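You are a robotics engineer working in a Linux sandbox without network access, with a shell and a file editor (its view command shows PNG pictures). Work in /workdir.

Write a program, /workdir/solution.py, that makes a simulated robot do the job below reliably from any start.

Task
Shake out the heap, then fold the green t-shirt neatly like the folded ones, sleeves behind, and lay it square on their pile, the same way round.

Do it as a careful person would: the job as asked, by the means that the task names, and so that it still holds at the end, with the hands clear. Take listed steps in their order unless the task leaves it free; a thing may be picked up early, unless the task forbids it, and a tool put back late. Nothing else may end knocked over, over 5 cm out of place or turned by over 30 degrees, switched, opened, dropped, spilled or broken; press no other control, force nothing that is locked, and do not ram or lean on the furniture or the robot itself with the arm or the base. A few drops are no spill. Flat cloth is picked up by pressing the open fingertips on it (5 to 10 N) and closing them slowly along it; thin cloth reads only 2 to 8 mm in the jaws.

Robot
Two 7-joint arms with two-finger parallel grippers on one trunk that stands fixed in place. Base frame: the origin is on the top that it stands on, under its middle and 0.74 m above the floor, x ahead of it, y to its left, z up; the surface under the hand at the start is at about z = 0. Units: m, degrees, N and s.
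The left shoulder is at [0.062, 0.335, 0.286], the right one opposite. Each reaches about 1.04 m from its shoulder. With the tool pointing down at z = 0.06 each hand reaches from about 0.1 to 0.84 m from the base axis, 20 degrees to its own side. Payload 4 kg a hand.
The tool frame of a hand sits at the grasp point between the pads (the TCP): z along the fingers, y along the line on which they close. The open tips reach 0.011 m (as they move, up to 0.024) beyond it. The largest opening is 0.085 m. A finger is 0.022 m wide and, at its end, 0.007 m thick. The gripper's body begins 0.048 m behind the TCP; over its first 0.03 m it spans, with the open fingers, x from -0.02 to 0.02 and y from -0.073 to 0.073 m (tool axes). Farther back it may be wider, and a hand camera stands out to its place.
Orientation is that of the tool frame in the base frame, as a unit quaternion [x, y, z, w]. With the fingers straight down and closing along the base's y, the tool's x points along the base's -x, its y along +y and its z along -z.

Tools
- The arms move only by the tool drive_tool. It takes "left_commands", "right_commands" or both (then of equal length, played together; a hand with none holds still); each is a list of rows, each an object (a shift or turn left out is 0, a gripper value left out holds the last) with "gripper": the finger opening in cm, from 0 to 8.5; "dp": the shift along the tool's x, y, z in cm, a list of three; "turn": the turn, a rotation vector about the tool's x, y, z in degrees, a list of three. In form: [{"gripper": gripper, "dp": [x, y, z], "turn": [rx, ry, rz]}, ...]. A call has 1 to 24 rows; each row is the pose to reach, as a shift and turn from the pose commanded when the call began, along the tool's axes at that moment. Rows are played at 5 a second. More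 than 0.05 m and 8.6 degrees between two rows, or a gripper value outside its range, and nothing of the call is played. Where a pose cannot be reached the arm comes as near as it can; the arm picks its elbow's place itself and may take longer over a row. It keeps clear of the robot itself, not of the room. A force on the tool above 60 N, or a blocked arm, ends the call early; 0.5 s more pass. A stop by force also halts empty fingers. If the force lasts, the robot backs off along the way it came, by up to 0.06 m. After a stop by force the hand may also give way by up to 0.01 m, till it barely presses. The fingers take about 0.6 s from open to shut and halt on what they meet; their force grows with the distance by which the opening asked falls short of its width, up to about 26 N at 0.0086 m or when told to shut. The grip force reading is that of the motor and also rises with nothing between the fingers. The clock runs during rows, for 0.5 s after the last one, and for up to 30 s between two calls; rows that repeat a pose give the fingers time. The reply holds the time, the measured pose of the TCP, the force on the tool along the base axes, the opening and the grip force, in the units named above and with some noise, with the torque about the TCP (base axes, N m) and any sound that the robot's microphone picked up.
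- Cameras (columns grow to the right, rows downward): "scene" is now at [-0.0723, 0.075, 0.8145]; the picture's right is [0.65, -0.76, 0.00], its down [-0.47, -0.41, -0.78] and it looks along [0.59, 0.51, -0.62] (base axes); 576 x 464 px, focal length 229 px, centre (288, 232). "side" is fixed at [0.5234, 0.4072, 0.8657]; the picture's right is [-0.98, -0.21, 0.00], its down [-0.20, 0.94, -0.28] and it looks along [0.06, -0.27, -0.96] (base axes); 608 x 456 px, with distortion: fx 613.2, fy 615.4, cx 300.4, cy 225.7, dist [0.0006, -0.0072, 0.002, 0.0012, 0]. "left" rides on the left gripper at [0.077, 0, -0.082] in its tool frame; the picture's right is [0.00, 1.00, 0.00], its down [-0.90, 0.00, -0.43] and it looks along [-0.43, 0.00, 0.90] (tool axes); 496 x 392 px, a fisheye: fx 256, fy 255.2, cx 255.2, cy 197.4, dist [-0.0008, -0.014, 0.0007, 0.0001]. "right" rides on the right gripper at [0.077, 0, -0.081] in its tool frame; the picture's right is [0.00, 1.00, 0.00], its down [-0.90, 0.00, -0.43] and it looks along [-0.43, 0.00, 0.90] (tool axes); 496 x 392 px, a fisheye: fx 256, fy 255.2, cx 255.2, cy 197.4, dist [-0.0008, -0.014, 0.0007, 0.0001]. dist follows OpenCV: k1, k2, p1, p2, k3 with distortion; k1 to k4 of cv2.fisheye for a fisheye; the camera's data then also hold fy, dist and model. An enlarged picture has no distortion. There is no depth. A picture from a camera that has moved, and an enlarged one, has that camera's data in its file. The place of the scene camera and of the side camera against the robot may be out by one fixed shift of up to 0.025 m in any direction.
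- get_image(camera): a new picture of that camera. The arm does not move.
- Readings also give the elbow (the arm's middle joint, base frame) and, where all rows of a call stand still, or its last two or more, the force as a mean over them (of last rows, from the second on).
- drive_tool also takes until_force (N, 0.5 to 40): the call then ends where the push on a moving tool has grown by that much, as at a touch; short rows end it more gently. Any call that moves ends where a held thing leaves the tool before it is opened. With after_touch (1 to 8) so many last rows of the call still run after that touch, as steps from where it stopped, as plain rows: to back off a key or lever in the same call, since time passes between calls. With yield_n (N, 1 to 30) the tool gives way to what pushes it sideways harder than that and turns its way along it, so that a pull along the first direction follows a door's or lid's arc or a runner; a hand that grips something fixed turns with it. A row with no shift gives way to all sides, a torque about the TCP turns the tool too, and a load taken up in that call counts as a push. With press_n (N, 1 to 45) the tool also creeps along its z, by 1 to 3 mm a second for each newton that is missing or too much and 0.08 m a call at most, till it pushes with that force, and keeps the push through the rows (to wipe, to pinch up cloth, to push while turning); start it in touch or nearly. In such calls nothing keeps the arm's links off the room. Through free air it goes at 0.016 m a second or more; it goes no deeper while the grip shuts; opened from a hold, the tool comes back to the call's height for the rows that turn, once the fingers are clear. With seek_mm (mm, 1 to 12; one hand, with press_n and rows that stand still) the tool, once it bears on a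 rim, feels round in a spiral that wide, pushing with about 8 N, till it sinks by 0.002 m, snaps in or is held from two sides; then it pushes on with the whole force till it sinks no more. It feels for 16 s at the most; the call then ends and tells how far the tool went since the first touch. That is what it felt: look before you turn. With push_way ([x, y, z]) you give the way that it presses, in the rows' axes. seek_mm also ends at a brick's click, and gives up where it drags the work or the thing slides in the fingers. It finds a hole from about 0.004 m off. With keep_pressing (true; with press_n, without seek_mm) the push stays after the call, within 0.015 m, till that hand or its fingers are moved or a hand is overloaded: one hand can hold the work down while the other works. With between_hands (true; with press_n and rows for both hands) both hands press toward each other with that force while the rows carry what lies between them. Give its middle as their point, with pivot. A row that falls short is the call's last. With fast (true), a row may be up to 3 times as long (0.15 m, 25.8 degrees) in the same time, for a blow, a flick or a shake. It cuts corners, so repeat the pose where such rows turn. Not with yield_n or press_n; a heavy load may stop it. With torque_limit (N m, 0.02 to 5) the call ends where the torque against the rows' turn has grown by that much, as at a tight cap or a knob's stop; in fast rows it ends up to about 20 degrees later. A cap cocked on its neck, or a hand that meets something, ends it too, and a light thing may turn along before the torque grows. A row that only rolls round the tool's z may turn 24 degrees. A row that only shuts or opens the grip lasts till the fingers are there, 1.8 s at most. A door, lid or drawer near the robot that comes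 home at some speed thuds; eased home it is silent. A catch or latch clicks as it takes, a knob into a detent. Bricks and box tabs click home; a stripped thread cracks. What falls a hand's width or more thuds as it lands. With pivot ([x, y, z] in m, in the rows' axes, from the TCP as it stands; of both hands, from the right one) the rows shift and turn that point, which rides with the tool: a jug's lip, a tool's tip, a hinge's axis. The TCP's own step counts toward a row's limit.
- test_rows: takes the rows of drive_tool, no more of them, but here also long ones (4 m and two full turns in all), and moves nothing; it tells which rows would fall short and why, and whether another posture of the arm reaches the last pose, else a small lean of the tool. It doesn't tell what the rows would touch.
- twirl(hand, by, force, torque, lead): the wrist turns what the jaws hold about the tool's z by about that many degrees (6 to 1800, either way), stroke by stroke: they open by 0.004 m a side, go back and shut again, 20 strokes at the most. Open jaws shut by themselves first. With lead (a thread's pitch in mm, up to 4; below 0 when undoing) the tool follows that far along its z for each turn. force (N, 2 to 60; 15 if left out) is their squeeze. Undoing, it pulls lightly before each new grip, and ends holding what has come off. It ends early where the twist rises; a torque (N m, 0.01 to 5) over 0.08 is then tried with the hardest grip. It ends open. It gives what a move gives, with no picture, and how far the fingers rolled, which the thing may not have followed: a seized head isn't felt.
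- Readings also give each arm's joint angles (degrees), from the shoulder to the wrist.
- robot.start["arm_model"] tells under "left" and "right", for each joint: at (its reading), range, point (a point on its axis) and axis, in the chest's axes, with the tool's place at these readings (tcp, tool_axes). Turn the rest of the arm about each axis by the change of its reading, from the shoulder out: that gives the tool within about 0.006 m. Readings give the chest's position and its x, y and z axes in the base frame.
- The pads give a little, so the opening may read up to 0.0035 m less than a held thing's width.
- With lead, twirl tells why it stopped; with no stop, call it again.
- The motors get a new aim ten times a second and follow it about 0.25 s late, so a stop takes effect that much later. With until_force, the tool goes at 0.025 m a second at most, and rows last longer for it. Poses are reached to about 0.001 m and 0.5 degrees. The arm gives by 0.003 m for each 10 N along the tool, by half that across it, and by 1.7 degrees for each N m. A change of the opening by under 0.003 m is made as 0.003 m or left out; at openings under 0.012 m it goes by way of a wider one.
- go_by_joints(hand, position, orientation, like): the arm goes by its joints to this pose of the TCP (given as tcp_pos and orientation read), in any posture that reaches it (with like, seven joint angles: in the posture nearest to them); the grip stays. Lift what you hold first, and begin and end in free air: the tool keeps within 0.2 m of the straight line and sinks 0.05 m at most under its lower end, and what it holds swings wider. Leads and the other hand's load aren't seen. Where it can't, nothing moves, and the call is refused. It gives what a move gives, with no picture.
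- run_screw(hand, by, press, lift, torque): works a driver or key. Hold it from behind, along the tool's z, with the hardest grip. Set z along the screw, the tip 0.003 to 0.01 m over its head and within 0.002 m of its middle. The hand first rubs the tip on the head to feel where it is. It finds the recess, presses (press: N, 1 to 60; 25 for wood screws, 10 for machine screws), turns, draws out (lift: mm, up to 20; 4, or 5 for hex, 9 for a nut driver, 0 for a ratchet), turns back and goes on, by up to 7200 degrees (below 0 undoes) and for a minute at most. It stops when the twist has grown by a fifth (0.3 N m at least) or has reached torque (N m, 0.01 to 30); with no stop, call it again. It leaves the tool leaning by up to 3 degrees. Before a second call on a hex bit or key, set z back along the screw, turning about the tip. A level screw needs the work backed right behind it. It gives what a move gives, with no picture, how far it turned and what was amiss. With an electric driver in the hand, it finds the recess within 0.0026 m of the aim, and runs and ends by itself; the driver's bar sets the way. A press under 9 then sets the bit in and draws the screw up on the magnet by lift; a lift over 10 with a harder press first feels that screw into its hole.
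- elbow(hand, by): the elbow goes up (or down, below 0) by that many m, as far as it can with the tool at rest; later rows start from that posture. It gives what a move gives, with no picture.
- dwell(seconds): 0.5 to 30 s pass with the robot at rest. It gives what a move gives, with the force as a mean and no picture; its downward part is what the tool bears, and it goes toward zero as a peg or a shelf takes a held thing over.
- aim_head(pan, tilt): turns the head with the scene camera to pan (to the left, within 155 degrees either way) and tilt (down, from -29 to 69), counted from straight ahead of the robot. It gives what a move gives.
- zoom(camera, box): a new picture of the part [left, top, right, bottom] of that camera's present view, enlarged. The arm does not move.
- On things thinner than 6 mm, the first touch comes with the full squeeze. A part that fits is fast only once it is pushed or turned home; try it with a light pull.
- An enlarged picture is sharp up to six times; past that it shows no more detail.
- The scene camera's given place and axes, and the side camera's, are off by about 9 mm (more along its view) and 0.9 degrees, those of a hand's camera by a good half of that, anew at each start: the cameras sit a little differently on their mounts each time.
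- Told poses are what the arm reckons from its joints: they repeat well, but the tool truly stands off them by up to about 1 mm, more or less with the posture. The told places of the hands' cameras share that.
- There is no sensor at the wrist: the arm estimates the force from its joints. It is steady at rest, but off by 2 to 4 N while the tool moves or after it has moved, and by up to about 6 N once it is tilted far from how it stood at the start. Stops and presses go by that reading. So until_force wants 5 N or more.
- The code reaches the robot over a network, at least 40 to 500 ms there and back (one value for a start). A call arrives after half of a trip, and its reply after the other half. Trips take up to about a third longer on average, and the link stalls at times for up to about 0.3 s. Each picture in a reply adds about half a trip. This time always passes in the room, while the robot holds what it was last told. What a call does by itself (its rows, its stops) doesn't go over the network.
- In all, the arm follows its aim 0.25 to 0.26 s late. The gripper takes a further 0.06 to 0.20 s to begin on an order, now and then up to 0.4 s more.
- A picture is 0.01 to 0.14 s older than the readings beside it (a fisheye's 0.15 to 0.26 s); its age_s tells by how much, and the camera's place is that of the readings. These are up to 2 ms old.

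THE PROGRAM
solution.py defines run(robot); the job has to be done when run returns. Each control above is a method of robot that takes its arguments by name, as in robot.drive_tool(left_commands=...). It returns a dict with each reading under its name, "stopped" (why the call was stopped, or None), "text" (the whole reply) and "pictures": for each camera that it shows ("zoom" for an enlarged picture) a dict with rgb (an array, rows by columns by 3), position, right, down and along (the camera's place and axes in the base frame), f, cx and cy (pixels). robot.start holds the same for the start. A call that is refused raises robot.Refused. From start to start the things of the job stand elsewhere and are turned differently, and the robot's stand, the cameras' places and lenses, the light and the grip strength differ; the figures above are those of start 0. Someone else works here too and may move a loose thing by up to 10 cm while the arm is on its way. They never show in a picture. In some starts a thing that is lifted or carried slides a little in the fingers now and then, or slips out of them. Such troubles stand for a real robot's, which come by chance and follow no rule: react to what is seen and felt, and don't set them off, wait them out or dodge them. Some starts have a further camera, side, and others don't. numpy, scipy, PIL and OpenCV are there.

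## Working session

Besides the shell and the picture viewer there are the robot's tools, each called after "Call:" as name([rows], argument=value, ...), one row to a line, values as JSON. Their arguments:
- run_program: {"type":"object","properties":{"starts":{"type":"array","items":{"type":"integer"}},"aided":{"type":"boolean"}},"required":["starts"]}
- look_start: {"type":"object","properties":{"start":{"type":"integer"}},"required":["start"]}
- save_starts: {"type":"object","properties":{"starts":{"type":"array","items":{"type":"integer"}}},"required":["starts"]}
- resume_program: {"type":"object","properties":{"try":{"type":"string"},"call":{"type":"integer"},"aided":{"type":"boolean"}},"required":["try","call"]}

Start 0 reads:
clock: 0.0
left_tcp_pos: [0.4562, 0.479, 0.3361]
left_orientation: [0.001, 1.0, 0.001, 0.001]
left_force: [0.0, 0.0, 0.0]
left_moment: [0.0, 0.0, 0.0]
left_grip_width: 0.0851
left_finger_force: 0.0
left_joint angles: [18.3, 20.4, 56.6, 84.3, -17.0, 84.3, -141.6]
left_elbow: [0.2071, 0.29, 0.678]
right_tcp_pos: [0.4516, 0.0861, 0.2681]
right_orientation: [-0.001, 1.0, 0.001, 0.0]
right_force: [0.0, 0.0, 0.0]
right_moment: [0.0, 0.0, 0.0]
right_grip_width: 0.0851
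right_finger_force: 0.0
right_joint angles: [46.9, 38.0, 0.7, 59.3, -0.5, 82.7, 133.8]
right_elbow: [0.241, -0.144, 0.617]
chest position: [-0.0001, -0.0001, 0.2857]
chest axes: [[1.0, 0.0, 0.0], [0.0, 1.0, 0.0], [0.0, 0.0, 1.0]]
head pan, tilt: [40.5, 38.6]
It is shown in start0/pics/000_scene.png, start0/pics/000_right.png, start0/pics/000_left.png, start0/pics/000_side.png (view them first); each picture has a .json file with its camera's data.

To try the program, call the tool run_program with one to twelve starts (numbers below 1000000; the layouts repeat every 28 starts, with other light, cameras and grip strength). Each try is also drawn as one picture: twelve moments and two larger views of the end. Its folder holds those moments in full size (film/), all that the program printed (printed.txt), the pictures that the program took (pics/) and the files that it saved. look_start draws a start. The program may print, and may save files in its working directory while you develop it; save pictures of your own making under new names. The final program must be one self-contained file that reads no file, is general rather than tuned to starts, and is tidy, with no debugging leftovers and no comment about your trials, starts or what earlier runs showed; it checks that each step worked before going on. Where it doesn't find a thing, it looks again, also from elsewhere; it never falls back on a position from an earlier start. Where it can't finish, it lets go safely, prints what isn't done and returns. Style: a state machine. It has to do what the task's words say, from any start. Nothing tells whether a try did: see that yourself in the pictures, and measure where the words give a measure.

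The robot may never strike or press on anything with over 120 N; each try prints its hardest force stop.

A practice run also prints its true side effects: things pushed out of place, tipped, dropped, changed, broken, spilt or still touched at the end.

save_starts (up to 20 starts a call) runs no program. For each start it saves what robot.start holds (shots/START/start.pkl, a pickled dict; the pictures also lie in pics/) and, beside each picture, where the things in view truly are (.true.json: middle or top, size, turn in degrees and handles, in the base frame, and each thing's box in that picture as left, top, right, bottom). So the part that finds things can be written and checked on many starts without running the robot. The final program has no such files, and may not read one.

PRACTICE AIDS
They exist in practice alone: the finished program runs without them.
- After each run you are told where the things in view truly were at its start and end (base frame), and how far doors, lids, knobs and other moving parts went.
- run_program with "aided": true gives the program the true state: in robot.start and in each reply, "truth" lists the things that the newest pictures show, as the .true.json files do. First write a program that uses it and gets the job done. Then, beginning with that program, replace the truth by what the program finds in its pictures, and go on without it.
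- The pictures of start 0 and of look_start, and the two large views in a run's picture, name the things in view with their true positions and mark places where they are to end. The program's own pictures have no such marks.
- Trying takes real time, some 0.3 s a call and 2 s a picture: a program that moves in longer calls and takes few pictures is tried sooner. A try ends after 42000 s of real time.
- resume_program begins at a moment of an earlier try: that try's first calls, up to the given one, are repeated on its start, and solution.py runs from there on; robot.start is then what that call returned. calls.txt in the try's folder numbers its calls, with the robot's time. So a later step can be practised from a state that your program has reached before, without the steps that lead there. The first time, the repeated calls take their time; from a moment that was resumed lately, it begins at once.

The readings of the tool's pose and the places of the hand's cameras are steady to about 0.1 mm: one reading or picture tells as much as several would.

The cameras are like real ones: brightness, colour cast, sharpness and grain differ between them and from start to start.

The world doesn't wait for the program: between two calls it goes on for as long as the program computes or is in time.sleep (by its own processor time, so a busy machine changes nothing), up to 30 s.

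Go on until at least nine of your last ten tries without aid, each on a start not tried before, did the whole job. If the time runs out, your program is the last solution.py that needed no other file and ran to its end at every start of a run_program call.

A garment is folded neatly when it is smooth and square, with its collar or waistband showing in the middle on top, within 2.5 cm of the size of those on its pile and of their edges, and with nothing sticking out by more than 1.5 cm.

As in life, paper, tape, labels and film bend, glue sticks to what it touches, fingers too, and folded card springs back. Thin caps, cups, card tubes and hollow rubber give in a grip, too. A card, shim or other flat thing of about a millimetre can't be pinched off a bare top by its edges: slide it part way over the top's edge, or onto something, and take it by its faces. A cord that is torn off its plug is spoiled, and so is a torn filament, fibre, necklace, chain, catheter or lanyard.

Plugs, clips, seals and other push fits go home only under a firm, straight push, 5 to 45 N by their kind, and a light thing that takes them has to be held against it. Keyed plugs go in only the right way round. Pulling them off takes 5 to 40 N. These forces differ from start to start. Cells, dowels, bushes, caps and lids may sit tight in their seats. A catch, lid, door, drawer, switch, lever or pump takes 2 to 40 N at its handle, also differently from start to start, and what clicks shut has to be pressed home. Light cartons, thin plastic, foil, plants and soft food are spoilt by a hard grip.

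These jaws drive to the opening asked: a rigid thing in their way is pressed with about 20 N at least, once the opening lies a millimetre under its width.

```bash
cd /workdir; ls -laR . | head -50; nproc; free -g; python3 -c "import numpy, scipy, cv2, PIL; print(numpy.__version__, scipy.__version__, cv2.__version__, PIL.__version__)"; python3 --version
```

```text
.:
total 16
drwxr-xr-x  4 agent agent 4096 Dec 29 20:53 .
drwxr-xr-x 22 root  root  4096 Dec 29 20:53 ..
drwxr-xr-x  2 agent agent 4096 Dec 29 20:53 pics
drwxr-xr-x  3 agent agent 4096 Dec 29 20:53 start0

./pics:
total 8
drwxr-xr-x 2 agent agent 4096 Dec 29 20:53 .
drwxr-xr-x 4 agent agent 4096 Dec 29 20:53 ..

./start0:
total 12
drwxr-xr-x 3 agent agent 4096 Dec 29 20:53 .
drwxr-xr-x 4 agent agent 4096 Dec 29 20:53 ..
drwxr-xr-x 2 agent agent 4096 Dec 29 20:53 pics

./start0/pics:
total 1432
drwxr-xr-x 2 agent agent   4096 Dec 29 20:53 .
drwxr-xr-x 3 agent agent   4096 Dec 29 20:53 ..
-rw-r--r-- 1 agent agent    271 Jan  1  1970 000_left.json
-rw-r--r-- 1 agent agent 284630 Jan  1  1970 000_left.png
-rw-r--r-- 1 agent agent    271 Jan  1  1970 000_right.json
-rw-r--r-- 1 agent agent 247838 Jan  1  1970 000_right.png
-rw-r--r-- 1 agent agent    198 Jan  1  1970 000_scene.json
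-rw-r--r-- 1 agent agent 485107 Jan  1  1970 000_scene.png
-rw-r--r-- 1 agent agent    273 Jan  1  1970 000_side.json
-rw-r--r-- 1 agent agent 414290 Jan  1  1970 000_side.png
2
               total        used        free      shared  buff/cache   available
Mem:               3           0           3           0           0           3
Swap:              0           0           0
2.3.5 1.16.1 4.12.0 12.3.0
Python 3.13.15
```

View /workdir/start0/pics/000_scene.png

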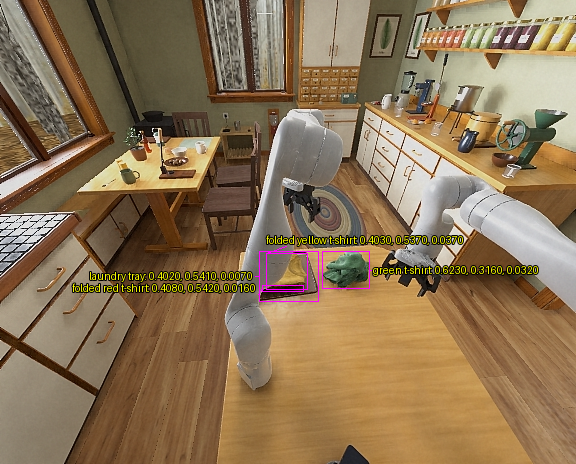

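View /workdir/start0/pics/000_side.png

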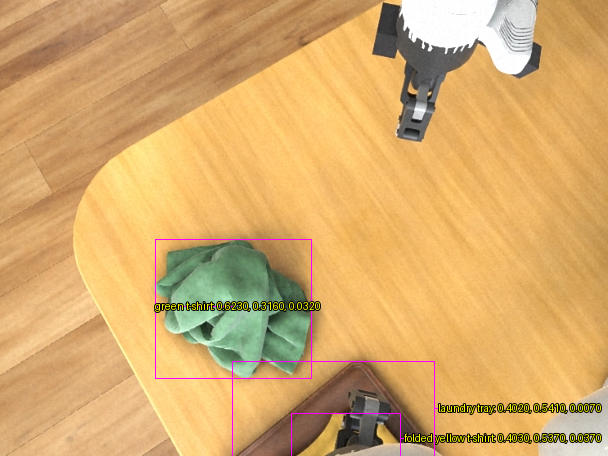

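View /workdir/start0/pics/000_left.png

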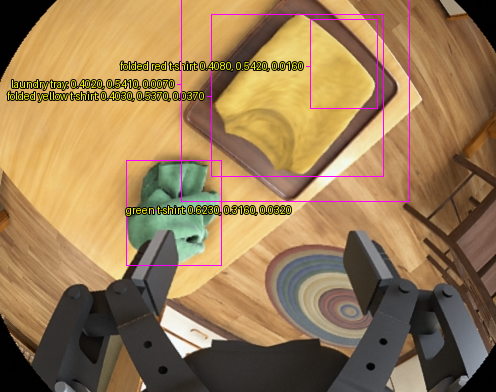

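View /workdir/start0/pics/000_right.png

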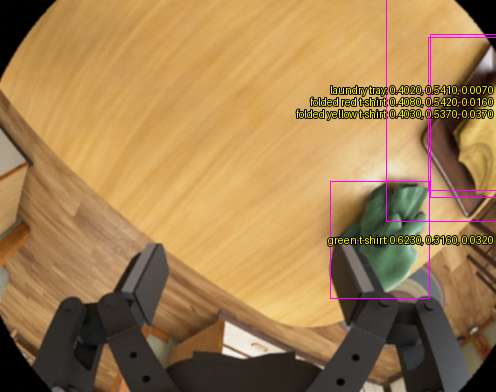

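Call:
save_starts(starts=[0,1,2,3,4,5,6,7,8,9,10,11,12,13])

```text
shots/0: start.pkl, pics/000_scene.true.json, pics/000_right.true.json, pics/000_left.true.json, pics/000_side.true.json
shots/1: start.pkl, pics/000_scene.true.json, pics/000_right.true.json, pics/000_left.true.json, pics/000_side.true.json
shots/2: start.pkl, pics/000_scene.true.json, pics/000_right.true.json, pics/000_left.true.json, pics/000_side.true.json
shots/3: start.pkl, pics/000_scene.true.json, pics/000_right.true.json, pics/000_left.true.json, pics/000_side.true.json
shots/4: start.pkl, pics/000_scene.true.json, pics/000_right.true.json, pics/000_left.true.json, pics/000_side.true.json
shots/5: start.pkl, pics/000_scene.true.json, pics/000_right.true.json, pics/000_left.true.json, pics/000_side.true.json
shots/6: start.pkl, pics/000_scene.true.json, pics/000_right.true.json, pics/000_left.true.json, pics/000_side.true.json
shots/7: start.pkl, pics/000_scene.true.json, pics/000_right.true.json, pics/000_left.true.json, pics/000_side.true.json
shots/8: start.pkl, pics/000_scene.true.json, pics/000_right.true.json, pics/000_left.true.json, pics/000_side.true.json
shots/9: start.pkl, pics/000_scene.true.json, pics/000_right.true.json, pics/000_left.true.json, pics/000_side.true.json
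shots/10: start.pkl, pics/000_scene.true.json, pics/000_right.true.json, pics/000_left.true.json, pics/000_side.true.json
shots/11: start.pkl, pics/000_scene.true.json, pics/000_right.true.json, pics/000_left.true.json, pics/000_side.true.json
shots/12: start.pkl, pics/000_scene.true.json, pics/000_right.true.json, pics/000_left.true.json, pics/000_side.true.json
shots/13: start.pkl, pics/000_scene.true.json, pics/000_right.true.json, pics/000_left.true.json, pics/000_side.true.json
```

```bash
cd /workdir; for f in start0/pics/*.json; do echo $f; cat $f; echo; done
```

```text
start0/pics/000_left.json
{"position": [0.379, 0.4791, 0.4193], "right": [0.0024, 1.0, 0.0004], "down": [0.9026, -0.0023, 0.4305], "along": [0.4305, -0.0008, -0.9026], "f": 256.0, "cx": 255.2, "cy": 197.4, "fy": 255.2, "dist": [-0.0008, -0.014, 0.0007, 0.0001], "model": "fisheye", "age_s": 0.203}
start0/pics/000_right.json
{"position": [0.3742, 0.0862, 0.3506], "right": [-0.0005, 1.0, 0.0006], "down": [0.9028, 0.0002, 0.4301], "along": [0.4301, 0.0008, -0.9028], "f": 256.0, "cx": 255.2, "cy": 197.4, "fy": 255.2, "dist": [-0.0008, -0.014, 0.0007, 0.0001], "model": "fisheye", "age_s": 0.221}
start0/pics/000_scene.json
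{"position": [-0.0723, 0.075, 0.8145], "right": [0.6501, -0.7599, 0.0], "down": [-0.4744, -0.4059, -0.7811], "along": [0.5936, 0.5078, -0.6243], "f": 229.3, "cx": 288.0, "cy": 232.0, "age_s": 0.043}
start0/pics/000_side.json
{"position": [0.5234, 0.4072, 0.8657], "right": [-0.9777, -0.2102, 0.0], "down": [-0.202, 0.9397, -0.276], "along": [0.058, -0.2699, -0.9611], "f": 613.2, "cx": 300.4, "cy": 225.7, "fy": 615.4, "dist": [0.0006, -0.0072, 0.002, 0.0012, 0], "model": "radial", "age_s": 0.018}
```

```bash
cd /workdir; ls shots/0 shots/0/pics; cat shots/0/pics/000_left.true.json; echo; python3 -c "
import pickle
s=pickle.load(open('shots/0/start.pkl','rb'))
for k,v in s.items():
    if k=='pictures':
        for c,p in v.items(): print(c,{a:(b if a!='rgb' else b.shape) for a,b in p.items()})
    else: print(k,':',v)
"
```

```text
shots/0:
pics
start.pkl

shots/0/pics:
000_left.json
000_left.png
000_left.true.json
000_right.json
000_right.png
000_right.true.json
000_scene.json
000_scene.png
000_scene.true.json
000_side.json
000_side.png
000_side.true.json
{"time_s": 0.0, "things": [{"name": "green t-shirt", "centre": [0.623, 0.316, 0.032], "corners": [[0.515, 0.305, 0.002], [0.734, 0.264, 0.004], [0.736, 0.321, 0.004], [0.523, 0.395, 0.008]], "top_z": 0.111, "own_corners": [[0.69, 0.359, 0.001], [0.63, 0.316, 0.001], [0.531, 0.377, 0.001], [0.709, 0.276, 0.001]], "lies_open": 0.21, "neck": [0.539, 0.294, 0.005], "box": [126, 160, 221, 265]}, {"name": "folded yellow t-shirt", "centre": [0.403, 0.537, 0.037], "size": [0.189, 0.229, 0.021], "yaw": -129.0, "tilt": 0, "foot_top_z": [0.027, 0.048], "box": [211, 14, 383, 176]}, {"name": "folded red t-shirt", "centre": [0.408, 0.542, 0.016], "size": [0.189, 0.229, 0.021], "yaw": -131.0, "tilt": 0, "foot_top_z": [0.004, 0.028], "box":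 [310, 19, 377, 108]}, {"name": "laundry tray", "centre": [0.402, 0.541, 0.007], "size": [0.25, 0.3, 0.014], "yaw": -130.0, "tilt": 0, "foot_top_z": [0.0, 0.014], "box": [181, -11, 409, 201]}]}
stopped : None
text : clock: 0.0
left_tcp_pos: [0.4562, 0.479, 0.3361]
left_orientation: [0.001, 1.0, 0.001, 0.001]
left_force: [0.0, 0.0, 0.0]
left_moment: [0.0, 0.0, 0.0]
left_grip_width: 0.0851
left_finger_force: 0.0
left_joint angles: [18.3, 20.4, 56.6, 84.3, -17.0, 84.3, -141.6]
left_elbow: [0.2071, 0.29, 0.678]
right_tcp_pos: [0.4516, 0.0861, 0.2681]
right_orientation: [-0.001, 1.0, 0.001, 0.0]
right_force: [0.0, 0.0, 0.0]
right_moment: [0.0, 0.0, 0.0]
right_grip_width: 0.0851
right_finger_force: 0.0
right_joint angles: [46.9, 38.0, 0.7, 59.3, -0.5, 82.7, 133.8]
right_elbow: [0.241, -0.144, 0.617]
chest position: [-0.0001, -0.0001, 0.2857]
chest axes: [[1.0, 0.0, 0.0], [0.0, 1.0, 0.0], [0.0, 0.0, 1.0]]
head pan, tilt: [40.5, 38.6]
clock : 0.0
left_tcp_pos : [0.4562, 0.479, 0.3361]
left_orientation : [0.001, 1.0, 0.001, 0.001]
left_force : [0.0, 0.0, 0.0]
left_moment : [0.0, 0.0, 0.0]
left_grip_width : 0.0851
left_finger_force : 0.0
left_joint angles : [18.3, 20.4, 56.6, 84.3, -17.0, 84.3, -141.6]
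left_elbow : [0.2071, 0.29, 0.678]
right_tcp_pos : [0.4516, 0.0861, 0.2681]
right_orientation : [-0.001, 1.0, 0.001, 0.0]
right_force : [0.0, 0.0, 0.0]
right_moment : [0.0, 0.0, 0.0]
right_grip_width : 0.0851
right_finger_force : 0.0
right_joint angles : [46.9, 38.0, 0.7, 59.3, -0.5, 82.7, 133.8]
right_elbow : [0.241, -0.144, 0.617]
chest position : [-0.0001, -0.0001, 0.2857]
chest axes : [[1.0, 0.0, 0.0], [0.0, 1.0, 0.0], [0.0, 0.0, 1.0]]
head pan, tilt : [40.5, 38.6]
scene {'position': array([-0.0723,  0.075 ,  0.8145]), 'right': array([ 0.6501, -0.7599,  0.    ]), 'down': array([-0.4744, -0.4059, -0.7811]), 'along': array([ 0.5936,  0.5078, -0.6243]), 'f': 229.3, 'cx': 288.0, 'cy': 232.0, 'age_s': 0.043, 'rgb': (464, 576, 3)}
right {'position': array([0.3742, 0.0862, 0.3506]), 'right': array([-5.e-04,  1.e+00,  6.e-04]), 'down': array([9.028e-01, 2.000e-04, 4.301e-01]), 'along': array([ 4.301e-01,  8.000e-04, -9.028e-01]), 'f': 256.0, 'cx': 255.2, 'cy': 197.4, 'fy': 255.2, 'dist': array([-0.0008, -0.014 ,  0.0007,  0.0001]), 'model': 'fisheye', 'age_s': 0.221, 'rgb': (392, 496, 3)}
left {'position': array([0.379 , 0.4791, 0.4193]), 'right': array([2.4e-03, 1.0e+00, 4.0e-04]), 'down': array([ 0.9026, -0.0023,  0.4305]), 'along': array([ 4.305e-01, -8.000e-04, -9.026e-01]), 'f': 256.0, 'cx': 255.2, 'cy': 197.4, 'fy': 255.2, 'dist': array([-0.0008, -0.014 ,  0.0007,  0.0001]), 'model': 'fisheye', 'age_s': 0.203, 'rgb': (392, 496, 3)}
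side {'position': array([0.5234, 0.4072, 0.8657]), 'right': array([-0.9777, -0.2102,  0.    ]), 'down': array([-0.202 ,  0.9397, -0.276 ]), 'along': array([ 0.058 , -0.2699, -0.9611]), 'f': 613.2, 'cx': 300.4, 'cy': 225.7, 'fy': 615.4, 'dist': array([ 0.0006, -0.0072,  0.002 ,  0.0012,  0.    ]), 'model': 'radial', 'age_s': 0.018, 'rgb': (456, 608, 3)}
arm_model : {'left': {'at': [18.31, 20.41, 56.59, 84.31, -17.0, 84.29, -141.63], 'range': [[-175.0, 175.0], [-126.0, 126.0], [-175.0, 175.0], [2.0, 145.0], [-175.0, 175.0], [-117.0, 117.0], [-175.0, 175.0]], 'point': [[0.06, 0.33, -0.1283], [0.0617, 0.3351, 0.0], [0.1334, 0.3181, 0.1972], [0.2066, 0.2901, 0.3925], [0.3731, 0.4137, 0.3702], [0.456, 0.4789, 0.3598], [0.4563, 0.4789, 0.1924]], 'axis': [[0.0, 0.0, -1.0], [0.3142, 0.9494, 0.0], [0.3311, -0.1096, 0.9372], [-0.5697, 0.7685, 0.2912], [0.7813, 0.6164, -0.0981], [-0.6193, 0.7851, 0.0002], [0.0009, 0.001, -1.0]], 'slides': [False, False, False, False, False, False, False], 'tcp': [0.4564, 0.479, 0.0503], 'tool_axes': [[-1.0, 0.0017, -0.0009], [0.0017, 1.0, 0.001], [0.0009, 0.001, -1.0]]}, 'right': {'at': [46.94, 37.99, 0.74, 59.25, -0.5, 82.68, 133.77], 'range': [[-175.0, 175.0], [-126.0, 126.0], [-175.0, 175.0], [2.0, 145.0], [-175.0, 175.0], [-117.0, 117.0], [-175.0, 175.0]], 'point': [[0.06, -0.33, -0.1283], [0.0639, -0.3337, 0.0], [0.157, -0.2434, 0.1658], [0.2408, -0.1444, 0.3316], [0.3791, 0.0095, 0.3053], [0.4515, 0.0856, 0.2919], [0.4515, 0.086, 0.1245]], 'axis': [[0.0, 0.0, 1.0], [-0.7306, 0.6828, 0.0], [-0.4203, -0.4497, -0.7881], [-0.7236, 0.6902, -0.0079], [-0.6854, -0.7172, 0.126], [-0.7229, 0.691, 0.0008], [-0.0004, -0.0016, 1.0]], 'slides': [False, False, False, False, False, False, False], 'tcp': [0.4516, 0.0862, -0.0176], 'tool_axes': [[-1.0, -0.0011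, -0.0004], [-0.0011, 1.0, 0.0016], [0.0004, 0.0016, -1.0]]}}
```

Call:
save_starts(starts=[14,15,16,17,18,19,20,21,22,23,24,25,26,27])

```text
shots/14: start.pkl, pics/000_scene.true.json, pics/000_right.true.json, pics/000_left.true.json, pics/000_side.true.json
shots/15: start.pkl, pics/000_scene.true.json, pics/000_right.true.json, pics/000_left.true.json, pics/000_side.true.json
shots/16: start.pkl, pics/000_scene.true.json, pics/000_right.true.json, pics/000_left.true.json, pics/000_side.true.json
shots/17: start.pkl, pics/000_scene.true.json, pics/000_right.true.json, pics/000_left.true.json, pics/000_side.true.json
shots/18: start.pkl, pics/000_scene.true.json, pics/000_right.true.json, pics/000_left.true.json, pics/000_side.true.json
shots/19: start.pkl, pics/000_scene.true.json, pics/000_right.true.json, pics/000_left.true.json, pics/000_side.true.json
shots/20: start.pkl, pics/000_scene.true.json, pics/000_right.true.json, pics/000_left.true.json, pics/000_side.true.json
shots/21: start.pkl, pics/000_scene.true.json, pics/000_right.true.json, pics/000_left.true.json, pics/000_side.true.json
shots/22: start.pkl, pics/000_scene.true.json, pics/000_right.true.json, pics/000_left.true.json, pics/000_side.true.json
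shots/23: start.pkl, pics/000_scene.true.json, pics/000_right.true.json, pics/000_left.true.json, pics/000_side.true.json
shots/24: start.pkl, pics/000_scene.true.json, pics/000_right.true.json, pics/000_left.true.json, pics/000_side.true.json
shots/25: start.pkl, pics/000_scene.true.json, pics/000_right.true.json, pics/000_left.true.json, pics/000_side.true.json
shots/26: start.pkl, pics/000_scene.true.json, pics/000_right.true.json, pics/000_left.true.json, pics/000_side.true.json
shots/27: start.pkl, pics/000_scene.true.json, pics/000_right.true.json, pics/000_left.true.json, pics/000_side.true.json
```

```bash
cd /workdir; mkdir -p dev view; cat > dev/summ.py <<'E'
import pickle, json, glob, numpy as np, cv2
for i in range(28):
    s=pickle.load(open(f'shots/{i}/start.pkl','rb'))
    th={}
    for f in glob.glob(f'shots/{i}/pics/*.true.json'):
        for t in json.load(open(f))['things']: th[t['name']]=t
    print(i,list(s['pictures']),'L',s['left_tcp_pos'],'R',s['right_tcp_pos'],s['head pan, tilt'],s['chest position'], s['pictures']['scene']['position'], s['pictures']['scene']['f'], s['pictures']['scene']['rgb'].shape)
    for n,t in th.items():
        print('    ',n,t['centre'],t.get('size'),t.get('yaw'),t.get('top_z'),t.get('lies_open'))
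E
python3 dev/summ.py
```

```text
0 ['scene', 'right', 'left', 'side'] L [0.4562, 0.479, 0.3361] R [0.4516, 0.0861, 0.2681] [40.5, 38.6] [-0.0001, -0.0001, 0.2857] [-0.0723  0.075   0.8145] 229.3 (464, 576, 3)
     green t-shirt [0.623, 0.316, 0.032] None None 0.111 0.21
     folded yellow t-shirt [0.403, 0.537, 0.037] [0.189, 0.229, 0.021] -129.0 None None
     folded red t-shirt [0.408, 0.542, 0.016] [0.189, 0.229, 0.021] -131.0 None None
     laundry tray [0.402, 0.541, 0.007] [0.25, 0.3, 0.014] -130.0 None None
1 ['scene', 'right', 'left', 'side'] L [0.4592, -0.0287, 0.3723] R [0.4437, -0.6072, 0.2696] [-46.9, 60.9] [-0.0001, 0.0001, 0.2857] [-0.1026 -0.0614  0.7754] 216.5 (464, 576, 3)
     green t-shirt [0.482, -0.464, 0.032] None None 0.111 0.2
2 ['scene', 'right', 'left', 'side'] L [0.3945, 0.4895, 0.339] R [0.3721, 0.0567, 0.2427] [18.1, 44.3] [0.0, -0.0002, 0.2857] [-0.0565  0.0339  0.8034] 279.0 (464, 576, 3)
     green t-shirt [0.56, 0.33, 0.032] None None 0.111 0.2
     folded yellow t-shirt [0.295, 0.582, 0.037] [0.189, 0.229, 0.021] -130.0 None None
     folded red t-shirt [0.3, 0.586, 0.016] [0.189, 0.229, 0.021] -132.0 None None
     laundry tray [0.295, 0.586, 0.007] [0.25, 0.3, 0.014] -131.0 None None
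3 ['scene', 'right', 'left', 'side'] L [0.445, 0.6064, 0.2867] R [0.3752, 0.0125, 0.3714] [17.3, 47.1] [0.0, 0.0, 0.2858] [-0.0594  0.0313  0.7983] 222.9 (464, 576, 3)
     green t-shirt [0.559, 0.294, 0.032] None None 0.111 0.21
     folded yellow t-shirt [0.327, 0.532, 0.037] [0.189, 0.229, 0.021] -140.0 None None
     folded red t-shirt [0.324, 0.532, 0.016] [0.189, 0.229, 0.021] -143.0 None None
     laundry tray [0.327, 0.536, 0.007] [0.25, 0.3, 0.014] -142.0 None None
4 ['scene', 'right', 'left', 'side'] L [0.4086, 0.6314, 0.3383] R [0.3762, 0.0031, 0.3229] [35.0, 60.3] [-0.0001, 0.0001, 0.2859] [-0.0903  0.0487  0.7762] 247.0 (464, 576, 3)
     green t-shirt [0.427, 0.307, 0.032] None None 0.111 0.21
     folded yellow t-shirt [0.181, 0.536, 0.037] [0.189, 0.229, 0.021] -142.0 None None
     folded red t-shirt [0.177, 0.535, 0.016] [0.189, 0.229, 0.021] -145.0 None None
     laundry tray [0.181, 0.54, 0.007] [0.25, 0.3, 0.014] -144.0 None None
5 ['scene', 'right', 'left', 'side'] L [0.4207, 0.5687, 0.2972] R [0.3713, 0.061, 0.283] [44.3, 34.4] [-0.0, 0.0001, 0.2857] [-0.0745  0.0836  0.8232] 228.6 (464, 576, 3)
     green t-shirt [0.558, 0.405, 0.032] None None 0.111 0.21
     folded yellow t-shirt [0.319, 0.614, 0.037] [0.189, 0.229, 0.021] -135.0 None None
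     folded red t-shirt [0.319, 0.616, 0.016] [0.189, 0.229, 0.021] -138.0 None None
     laundry tray [0.319, 0.618, 0.007] [0.25, 0.3, 0.014] -136.0 None None
6 ['scene', 'right', 'left', 'side'] L [0.4515, 0.0871, 0.3121] R [0.4478, -0.308, 0.3193] [-12.5, 56.7] [-0.0, -0.0002, 0.2858] [-0.0711 -0.0197  0.7817] 289.4 (464, 576, 3)
     green t-shirt [0.59, -0.135, 0.032] None None 0.111 0.21
     folded yellow t-shirt [0.578, 0.179, 0.037] [0.189, 0.229, 0.021] -180.0 None None
     folded red t-shirt [0.581, 0.18, 0.016] [0.189, 0.229, 0.021] 178.0 None None
     laundry tray [0.581, 0.182, 0.007] [0.25, 0.3, 0.014] 179.0 None None
7 ['scene', 'right', 'left', 'side'] L [0.4487, 0.0982, 0.3206] R [0.4739, -0.2673, 0.3142] [-17.1, 39.9] [-0.0, 0.0, 0.2859] [-0.051  -0.0336  0.8121] 252.6 (464, 576, 3)
     green t-shirt [0.595, -0.12, 0.032] None None 0.111 0.21
     folded yellow t-shirt [0.55, 0.201, 0.037] [0.189, 0.229, 0.021] -177.0 None None
     folded red t-shirt [0.554, 0.201, 0.016] [0.189, 0.229, 0.021] -180.0 None None
     laundry tray [0.553, 0.204, 0.007] [0.25, 0.3, 0.014] -178.0 None None
8 ['scene', 'right', 'left', 'side'] L [0.3692, 0.0718, 0.3684] R [0.3645, -0.2805, 0.3617] [-12.9, 56.1] [-0.0, 0.0, 0.2857] [-0.0703 -0.0206  0.7826] 279.5 (464, 576, 3)
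     green t-shirt [0.561, -0.124, 0.032] None None 0.111 0.21
     folded yellow t-shirt [0.572, 0.185, 0.037] [0.189, 0.229, 0.021] 180.0 None None
     folded red t-shirt [0.574, 0.187, 0.016] [0.189, 0.229, 0.021] 177.0 None None
     laundry tray [0.575, 0.188, 0.007] [0.25, 0.3, 0.014] 178.0 None None
9 ['scene', 'right', 'left', 'side'] L [0.4521, 0.0829, 0.3019] R [0.4702, -0.2729, 0.3442] [-18.4, 44.3] [-0.0, 0.0002, 0.2859] [-0.0567 -0.0344  0.8034] 241.9 (464, 576, 3)
     green t-shirt [0.546, -0.122, 0.032] None None 0.111 0.21
     folded yellow t-shirt [0.556, 0.208, 0.037] [0.189, 0.229, 0.021] -173.0 None None
     folded red t-shirt [0.564, 0.208, 0.016] [0.189, 0.229, 0.021] -175.0 None None
     laundry tray [0.559, 0.211, 0.007] [0.25, 0.3, 0.014] -174.0 None None
10 ['scene', 'right', 'left', 'side'] L [0.475, 0.4938, 0.2739] R [0.3743, 0.0373, 0.3359] [19.1, 49.7] [0.0, -0.0, 0.2858] [-0.064   0.0334  0.7934] 297.2 (464, 576, 3)
     green t-shirt [0.544, 0.27, 0.032] None None 0.111 0.2
     folded yellow t-shirt [0.323, 0.453, 0.037] [0.189, 0.229, 0.021] -126.0 None None
     folded red t-shirt [0.329, 0.46, 0.016] [0.189, 0.229, 0.021] -129.0 None None
     laundry tray [0.323, 0.457, 0.007] [0.25, 0.3, 0.014] -128.0 None None
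11 ['scene', 'right', 'left', 'side'] L [0.3419, 0.5252, 0.3553] R [0.3696, 0.0693, 0.2422] [27.4, 45.6] [0.0001, 0.0001, 0.2858] [-0.0648  0.0494  0.801 ] 281.4 (464, 576, 3)
     green t-shirt [0.6, 0.398, 0.032] None None 0.111 0.21
     folded yellow t-shirt [0.352, 0.636, 0.037] [0.189, 0.229, 0.021] -142.0 None None
     folded red t-shirt [0.349, 0.635, 0.016] [0.189, 0.229, 0.021] -144.0 None None
     laundry tray [0.352, 0.64, 0.007] [0.25, 0.3, 0.014] -143.0 None None
12 ['scene', 'right', 'left', 'side'] L [0.4592, -0.0165, 0.3726] R [0.4107, -0.4485, 0.3488] [-56.0, 58.0] [-0.0, 0.0001, 0.2861] [-0.1103 -0.0737  0.7796] 227.9 (464, 576, 3)
     green t-shirt [0.461, -0.521, 0.032] None None 0.111 0.2
13 ['scene', 'right', 'left', 'side'] L [0.3408, 0.4655, 0.3623] R [0.3741, 0.0383, 0.2718] [33.2, 56.6] [0.0001, -0.0001, 0.2857] [-0.0836  0.0499  0.7819] 298.8 (464, 576, 3)
     green t-shirt [0.514, 0.257, 0.032] None None 0.111 0.2
     folded yellow t-shirt [0.297, 0.503, 0.037] [0.189, 0.229, 0.021] -138.0 None None
     folded red t-shirt [0.296, 0.504, 0.016] [0.189, 0.229, 0.021] -141.0 None None
     laundry tray [0.298, 0.507, 0.007] [0.25, 0.3, 0.014] -140.0 None None
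14 ['scene', 'right', 'left', 'side'] L [0.3803, 0.5084, 0.3526] R [0.3763, 0.0092, 0.2797] [28.0, 36.2] [-0.0002, 0.0002, 0.2858] [-0.0559  0.0553  0.8195] 225.8 (464, 576, 3)
     green t-shirt [0.546, 0.431, 0.032] None None 0.111 0.2
     folded yellow t-shirt [0.326, 0.643, 0.037] [0.189, 0.229, 0.021] -134.0 None None
     folded red t-shirt [0.327, 0.646, 0.016] [0.189, 0.229, 0.021] -136.0 None None
     laundry tray [0.326, 0.647, 0.007] [0.25, 0.3, 0.014] -135.0 None None
15 ['scene', 'right', 'left', 'side'] L [0.4272, 0.5493, 0.2725] R [0.3757, 0.0183, 0.3203] [36.5, 53.8] [0.0001, -0.0, 0.2857] [-0.0832  0.0569  0.7864] 219.1 (464, 576, 3)
     green t-shirt [0.462, 0.342, 0.032] None None 0.111 0.21
     folded yellow t-shirt [0.227, 0.593, 0.037] [0.189, 0.229, 0.021] -134.0 None None
     folded red t-shirt [0.228, 0.596, 0.016] [0.189, 0.229, 0.021] -137.0 None None
     laundry tray [0.227, 0.597, 0.007] [0.25, 0.3, 0.014] -135.0 None None
16 ['scene', 'right', 'left', 'side'] L [0.4549, -0.0643, 0.373] R [0.4149, -0.4707, 0.3233] [-34.4, 53.5] [0.0001, 0.0, 0.2858] [-0.0807 -0.0543  0.7869] 220.4 (464, 576, 3)
     green t-shirt [0.408, -0.448, 0.032] None None 0.111 0.2
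     folded yellow t-shirt [0.609, -0.194, 0.037] [0.189, 0.229, 0.021] 141.0 None None
     folded red t-shirt [0.613, -0.199, 0.016] [0.189, 0.229, 0.021] 138.0 None None
     laundry tray [0.613, -0.194, 0.007] [0.25, 0.3, 0.014] 139.0 None None
17 ['scene', 'right', 'left', 'side'] L [0.4581, 0.5969, 0.2751] R [0.3761, 0.0187, 0.3315] [32.8, 57.4] [-0.0001, 0.0, 0.2856] [-0.0844  0.0487  0.7806] 216.6 (464, 576, 3)
     green t-shirt [0.504, 0.389, 0.032] None None 0.111 0.21
     folded yellow t-shirt [0.245, 0.599, 0.037] [0.189, 0.229, 0.021] -131.0 None None
     folded red t-shirt [0.249, 0.602, 0.016] [0.189, 0.229, 0.021] -134.0 None None
     laundry tray [0.244, 0.603, 0.007] [0.25, 0.3, 0.014] -132.0 None None
18 ['scene', 'right', 'left', 'side'] L [0.3681, 0.0758, 0.3417] R [0.3758, -0.2652, 0.3592] [-8.8, 48.5] [0.0, 0.0, 0.2858] [-0.0578 -0.0158  0.7956] 216.8 (464, 576, 3)
     green t-shirt [0.594, -0.119, 0.032] None None 0.111 0.21
     folded yellow t-shirt [0.545, 0.172, 0.037] [0.189, 0.229, 0.021] -175.0 None None
     folded red t-shirt [0.551, 0.172, 0.016] [0.189, 0.229, 0.021] -177.0 None None
     laundry tray [0.548, 0.175, 0.007] [0.25, 0.3, 0.014] -176.0 None None
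19 ['scene', 'right', 'left', 'side'] L [0.4585, 0.5412, 0.2887] R [0.3749, 0.0268, 0.2916] [14.2, 48.8] [-0.0, 0.0, 0.2857] [-0.0601  0.0252  0.7952] 284.3 (464, 576, 3)
     green t-shirt [0.592, 0.318, 0.032] None None 0.111 0.21
     folded yellow t-shirt [0.354, 0.587, 0.037] [0.189, 0.229, 0.021] -133.0 None None
     folded red t-shirt [0.355, 0.59, 0.016] [0.189, 0.229, 0.021] -136.0 None None
     laundry tray [0.354, 0.591, 0.007] [0.25, 0.3, 0.014] -134.0 None None
20 ['scene', 'right', 'left', 'side'] L [0.3336, 0.51, 0.3723] R [0.373, 0.0532, 0.3175] [24.3, 50.5] [0.0, 0.0002, 0.2858] [-0.0684  0.0414  0.7921] 270.6 (464, 576, 3)
     green t-shirt [0.488, 0.324, 0.032] None None 0.111 0.2
     folded yellow t-shirt [0.27, 0.533, 0.037] [0.189, 0.229, 0.021] -135.0 None None
     folded red t-shirt [0.27, 0.536, 0.016] [0.189, 0.229, 0.021] -138.0 None None
     laundry tray [0.27, 0.537, 0.007] [0.25, 0.3, 0.014] -136.0 None None
21 ['scene', 'right', 'left', 'side'] L [0.3634, 0.0947, 0.3388] R [0.5156, -0.3668, 0.2903] [-27.0, 47.5] [0.0, 0.0002, 0.2857] [-0.0667 -0.0475  0.7974] 233.3 (464, 576, 3)
     green t-shirt [0.554, -0.153, 0.032] None None 0.111 0.21
     folded yellow t-shirt [0.564, 0.173, 0.037] [0.189, 0.229, 0.021] -174.0 None None
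     folded red t-shirt [0.571, 0.172, 0.016] [0.189, 0.229, 0.021] -176.0 None None
     laundry tray [0.567, 0.176, 0.007] [0.25, 0.3, 0.014] -175.0 None None
22 ['scene', 'right', 'left', 'side'] L [0.4236, 0.5865, 0.3189] R [0.3718, 0.0572, 0.307] [21.4, 52.2] [0.0001, 0.0, 0.2857] [-0.0687  0.0358  0.7892] 225.5 (464, 576, 3)
     green t-shirt [0.471, 0.305, 0.032] None None 0.111 0.21
     folded yellow t-shirt [0.188, 0.524, 0.037] [0.189, 0.229, 0.021] -128.0 None None
     folded red t-shirt [0.193, 0.529, 0.016] [0.189, 0.229, 0.021] -130.0 None None
     laundry tray [0.187, 0.528, 0.007] [0.25, 0.3, 0.014] -129.0 None None
23 ['scene', 'right', 'left', 'side'] L [0.3796, 0.5302, 0.3133] R [0.3756, 0.0241, 0.3002] [21.7, 49.2] [0.0001, -0.0, 0.2859] [-0.0648  0.0378  0.7944] 236.2 (464, 576, 3)
     green t-shirt [0.546, 0.298, 0.032] None None 0.111 0.21
     folded yellow t-shirt [0.271, 0.511, 0.037] [0.189, 0.229, 0.021] -132.0 None None
     folded red t-shirt [0.274, 0.515, 0.016] [0.189, 0.229, 0.021] -134.0 None None
     laundry tray [0.271, 0.515, 0.007] [0.25, 0.3, 0.014] -133.0 None None
24 ['scene', 'right', 'left', 'side'] L [0.4331, 0.5472, 0.3222] R [0.3727, 0.0518, 0.3338] [42.2, 40.4] [0.0001, 0.0, 0.2859] [-0.076   0.0762  0.811 ] 238.0 (464, 576, 3)
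     green t-shirt [0.642, 0.404, 0.032] None None 0.111 0.21
     folded yellow t-shirt [0.424, 0.598, 0.037] [0.189, 0.229, 0.021] -137.0 None None
     folded red t-shirt [0.424, 0.6, 0.016] [0.189, 0.229, 0.021] -139.0 None None
     laundry tray [0.424, 0.602, 0.007] [0.25, 0.3, 0.014] -138.0 None None
25 ['scene', 'right', 'left', 'side'] L [0.5364, 0.0887, 0.2701] R [0.4796, -0.3424, 0.2978] [-2.5, 36.9] [0.0, 0.0001, 0.2857] [-0.0429 -0.0051  0.8181] 271.1 (464, 576, 3)
     green t-shirt [0.648, -0.156, 0.032] None None 0.111 0.2
     folded yellow t-shirt [0.595, 0.208, 0.037] [0.189, 0.229, 0.021] -175.0 None None
     folded red t-shirt [0.601, 0.208, 0.016] [0.189, 0.229, 0.021] -178.0 None None
     laundry tray [0.598, 0.211, 0.007] [0.25, 0.3, 0.014] -176.0 None None
26 ['scene', 'right', 'left', 'side'] L [0.4403, 0.4558, 0.2828] R [0.3742, 0.039, 0.3213] [28.3, 47.0] [0.0, -0.0001, 0.2858] [-0.0671  0.05    0.7984] 270.9 (464, 576, 3)
     green t-shirt [0.577, 0.339, 0.032] None None 0.111 0.21
     folded yellow t-shirt [0.285, 0.557, 0.037] [0.189, 0.229, 0.021] -128.0 None None
     folded red t-shirt [0.29, 0.563, 0.016] [0.189, 0.229, 0.021] -130.0 None None
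     laundry tray [0.284, 0.561, 0.007] [0.25, 0.3, 0.014] -129.0 None None
27 ['scene', 'right', 'left', 'side'] L [0.4522, -0.0829, 0.3258] R [0.4096, -0.5726, 0.3423] [-48.4, 39.6] [0.0, -0.0, 0.2858] [-0.084  -0.0855  0.8126] 295.4 (464, 576, 3)
     green t-shirt [0.433, -0.469, 0.032] None None 0.111 0.21
     folded yellow t-shirt [0.632, -0.235, 0.037] [0.189, 0.229, 0.021] 133.0 None None
     folded red t-shirt [0.633, -0.234, 0.016] [0.189, 0.229, 0.021] 130.0 None None
     laundry tray [0.636, -0.235, 0.007] [0.25, 0.3, 0.014] 131.0 None None
```

```bash
cd /workdir; cat > dev/mont.py <<'E'
import pickle, numpy as np, cv2
for cam in ['scene','left','right']:
  for part in range(2):
    ims=[]
    for i in range(part*14,part*14+14):
        s=pickle.load(open(f'shots/{i}/start.pkl','rb'))
        im=cv2.resize(s['pictures'][cam]['rgb'],(400,320),interpolation=cv2.INTER_AREA)[:,:,::-1].copy()
        cv2.putText(im,str(i),(5,25),0,0.9,(0,0,255),2)
        ims.append(im)
    ims+= [ims[0]*0]*1
    cv2.imwrite(f'view/m_{cam}{part}.jpg',np.vstack([np.hstack(ims[r*5:r*5+5]) for r in range(3)]))
E
python3 dev/mont.py
```

```text
(no output)
```

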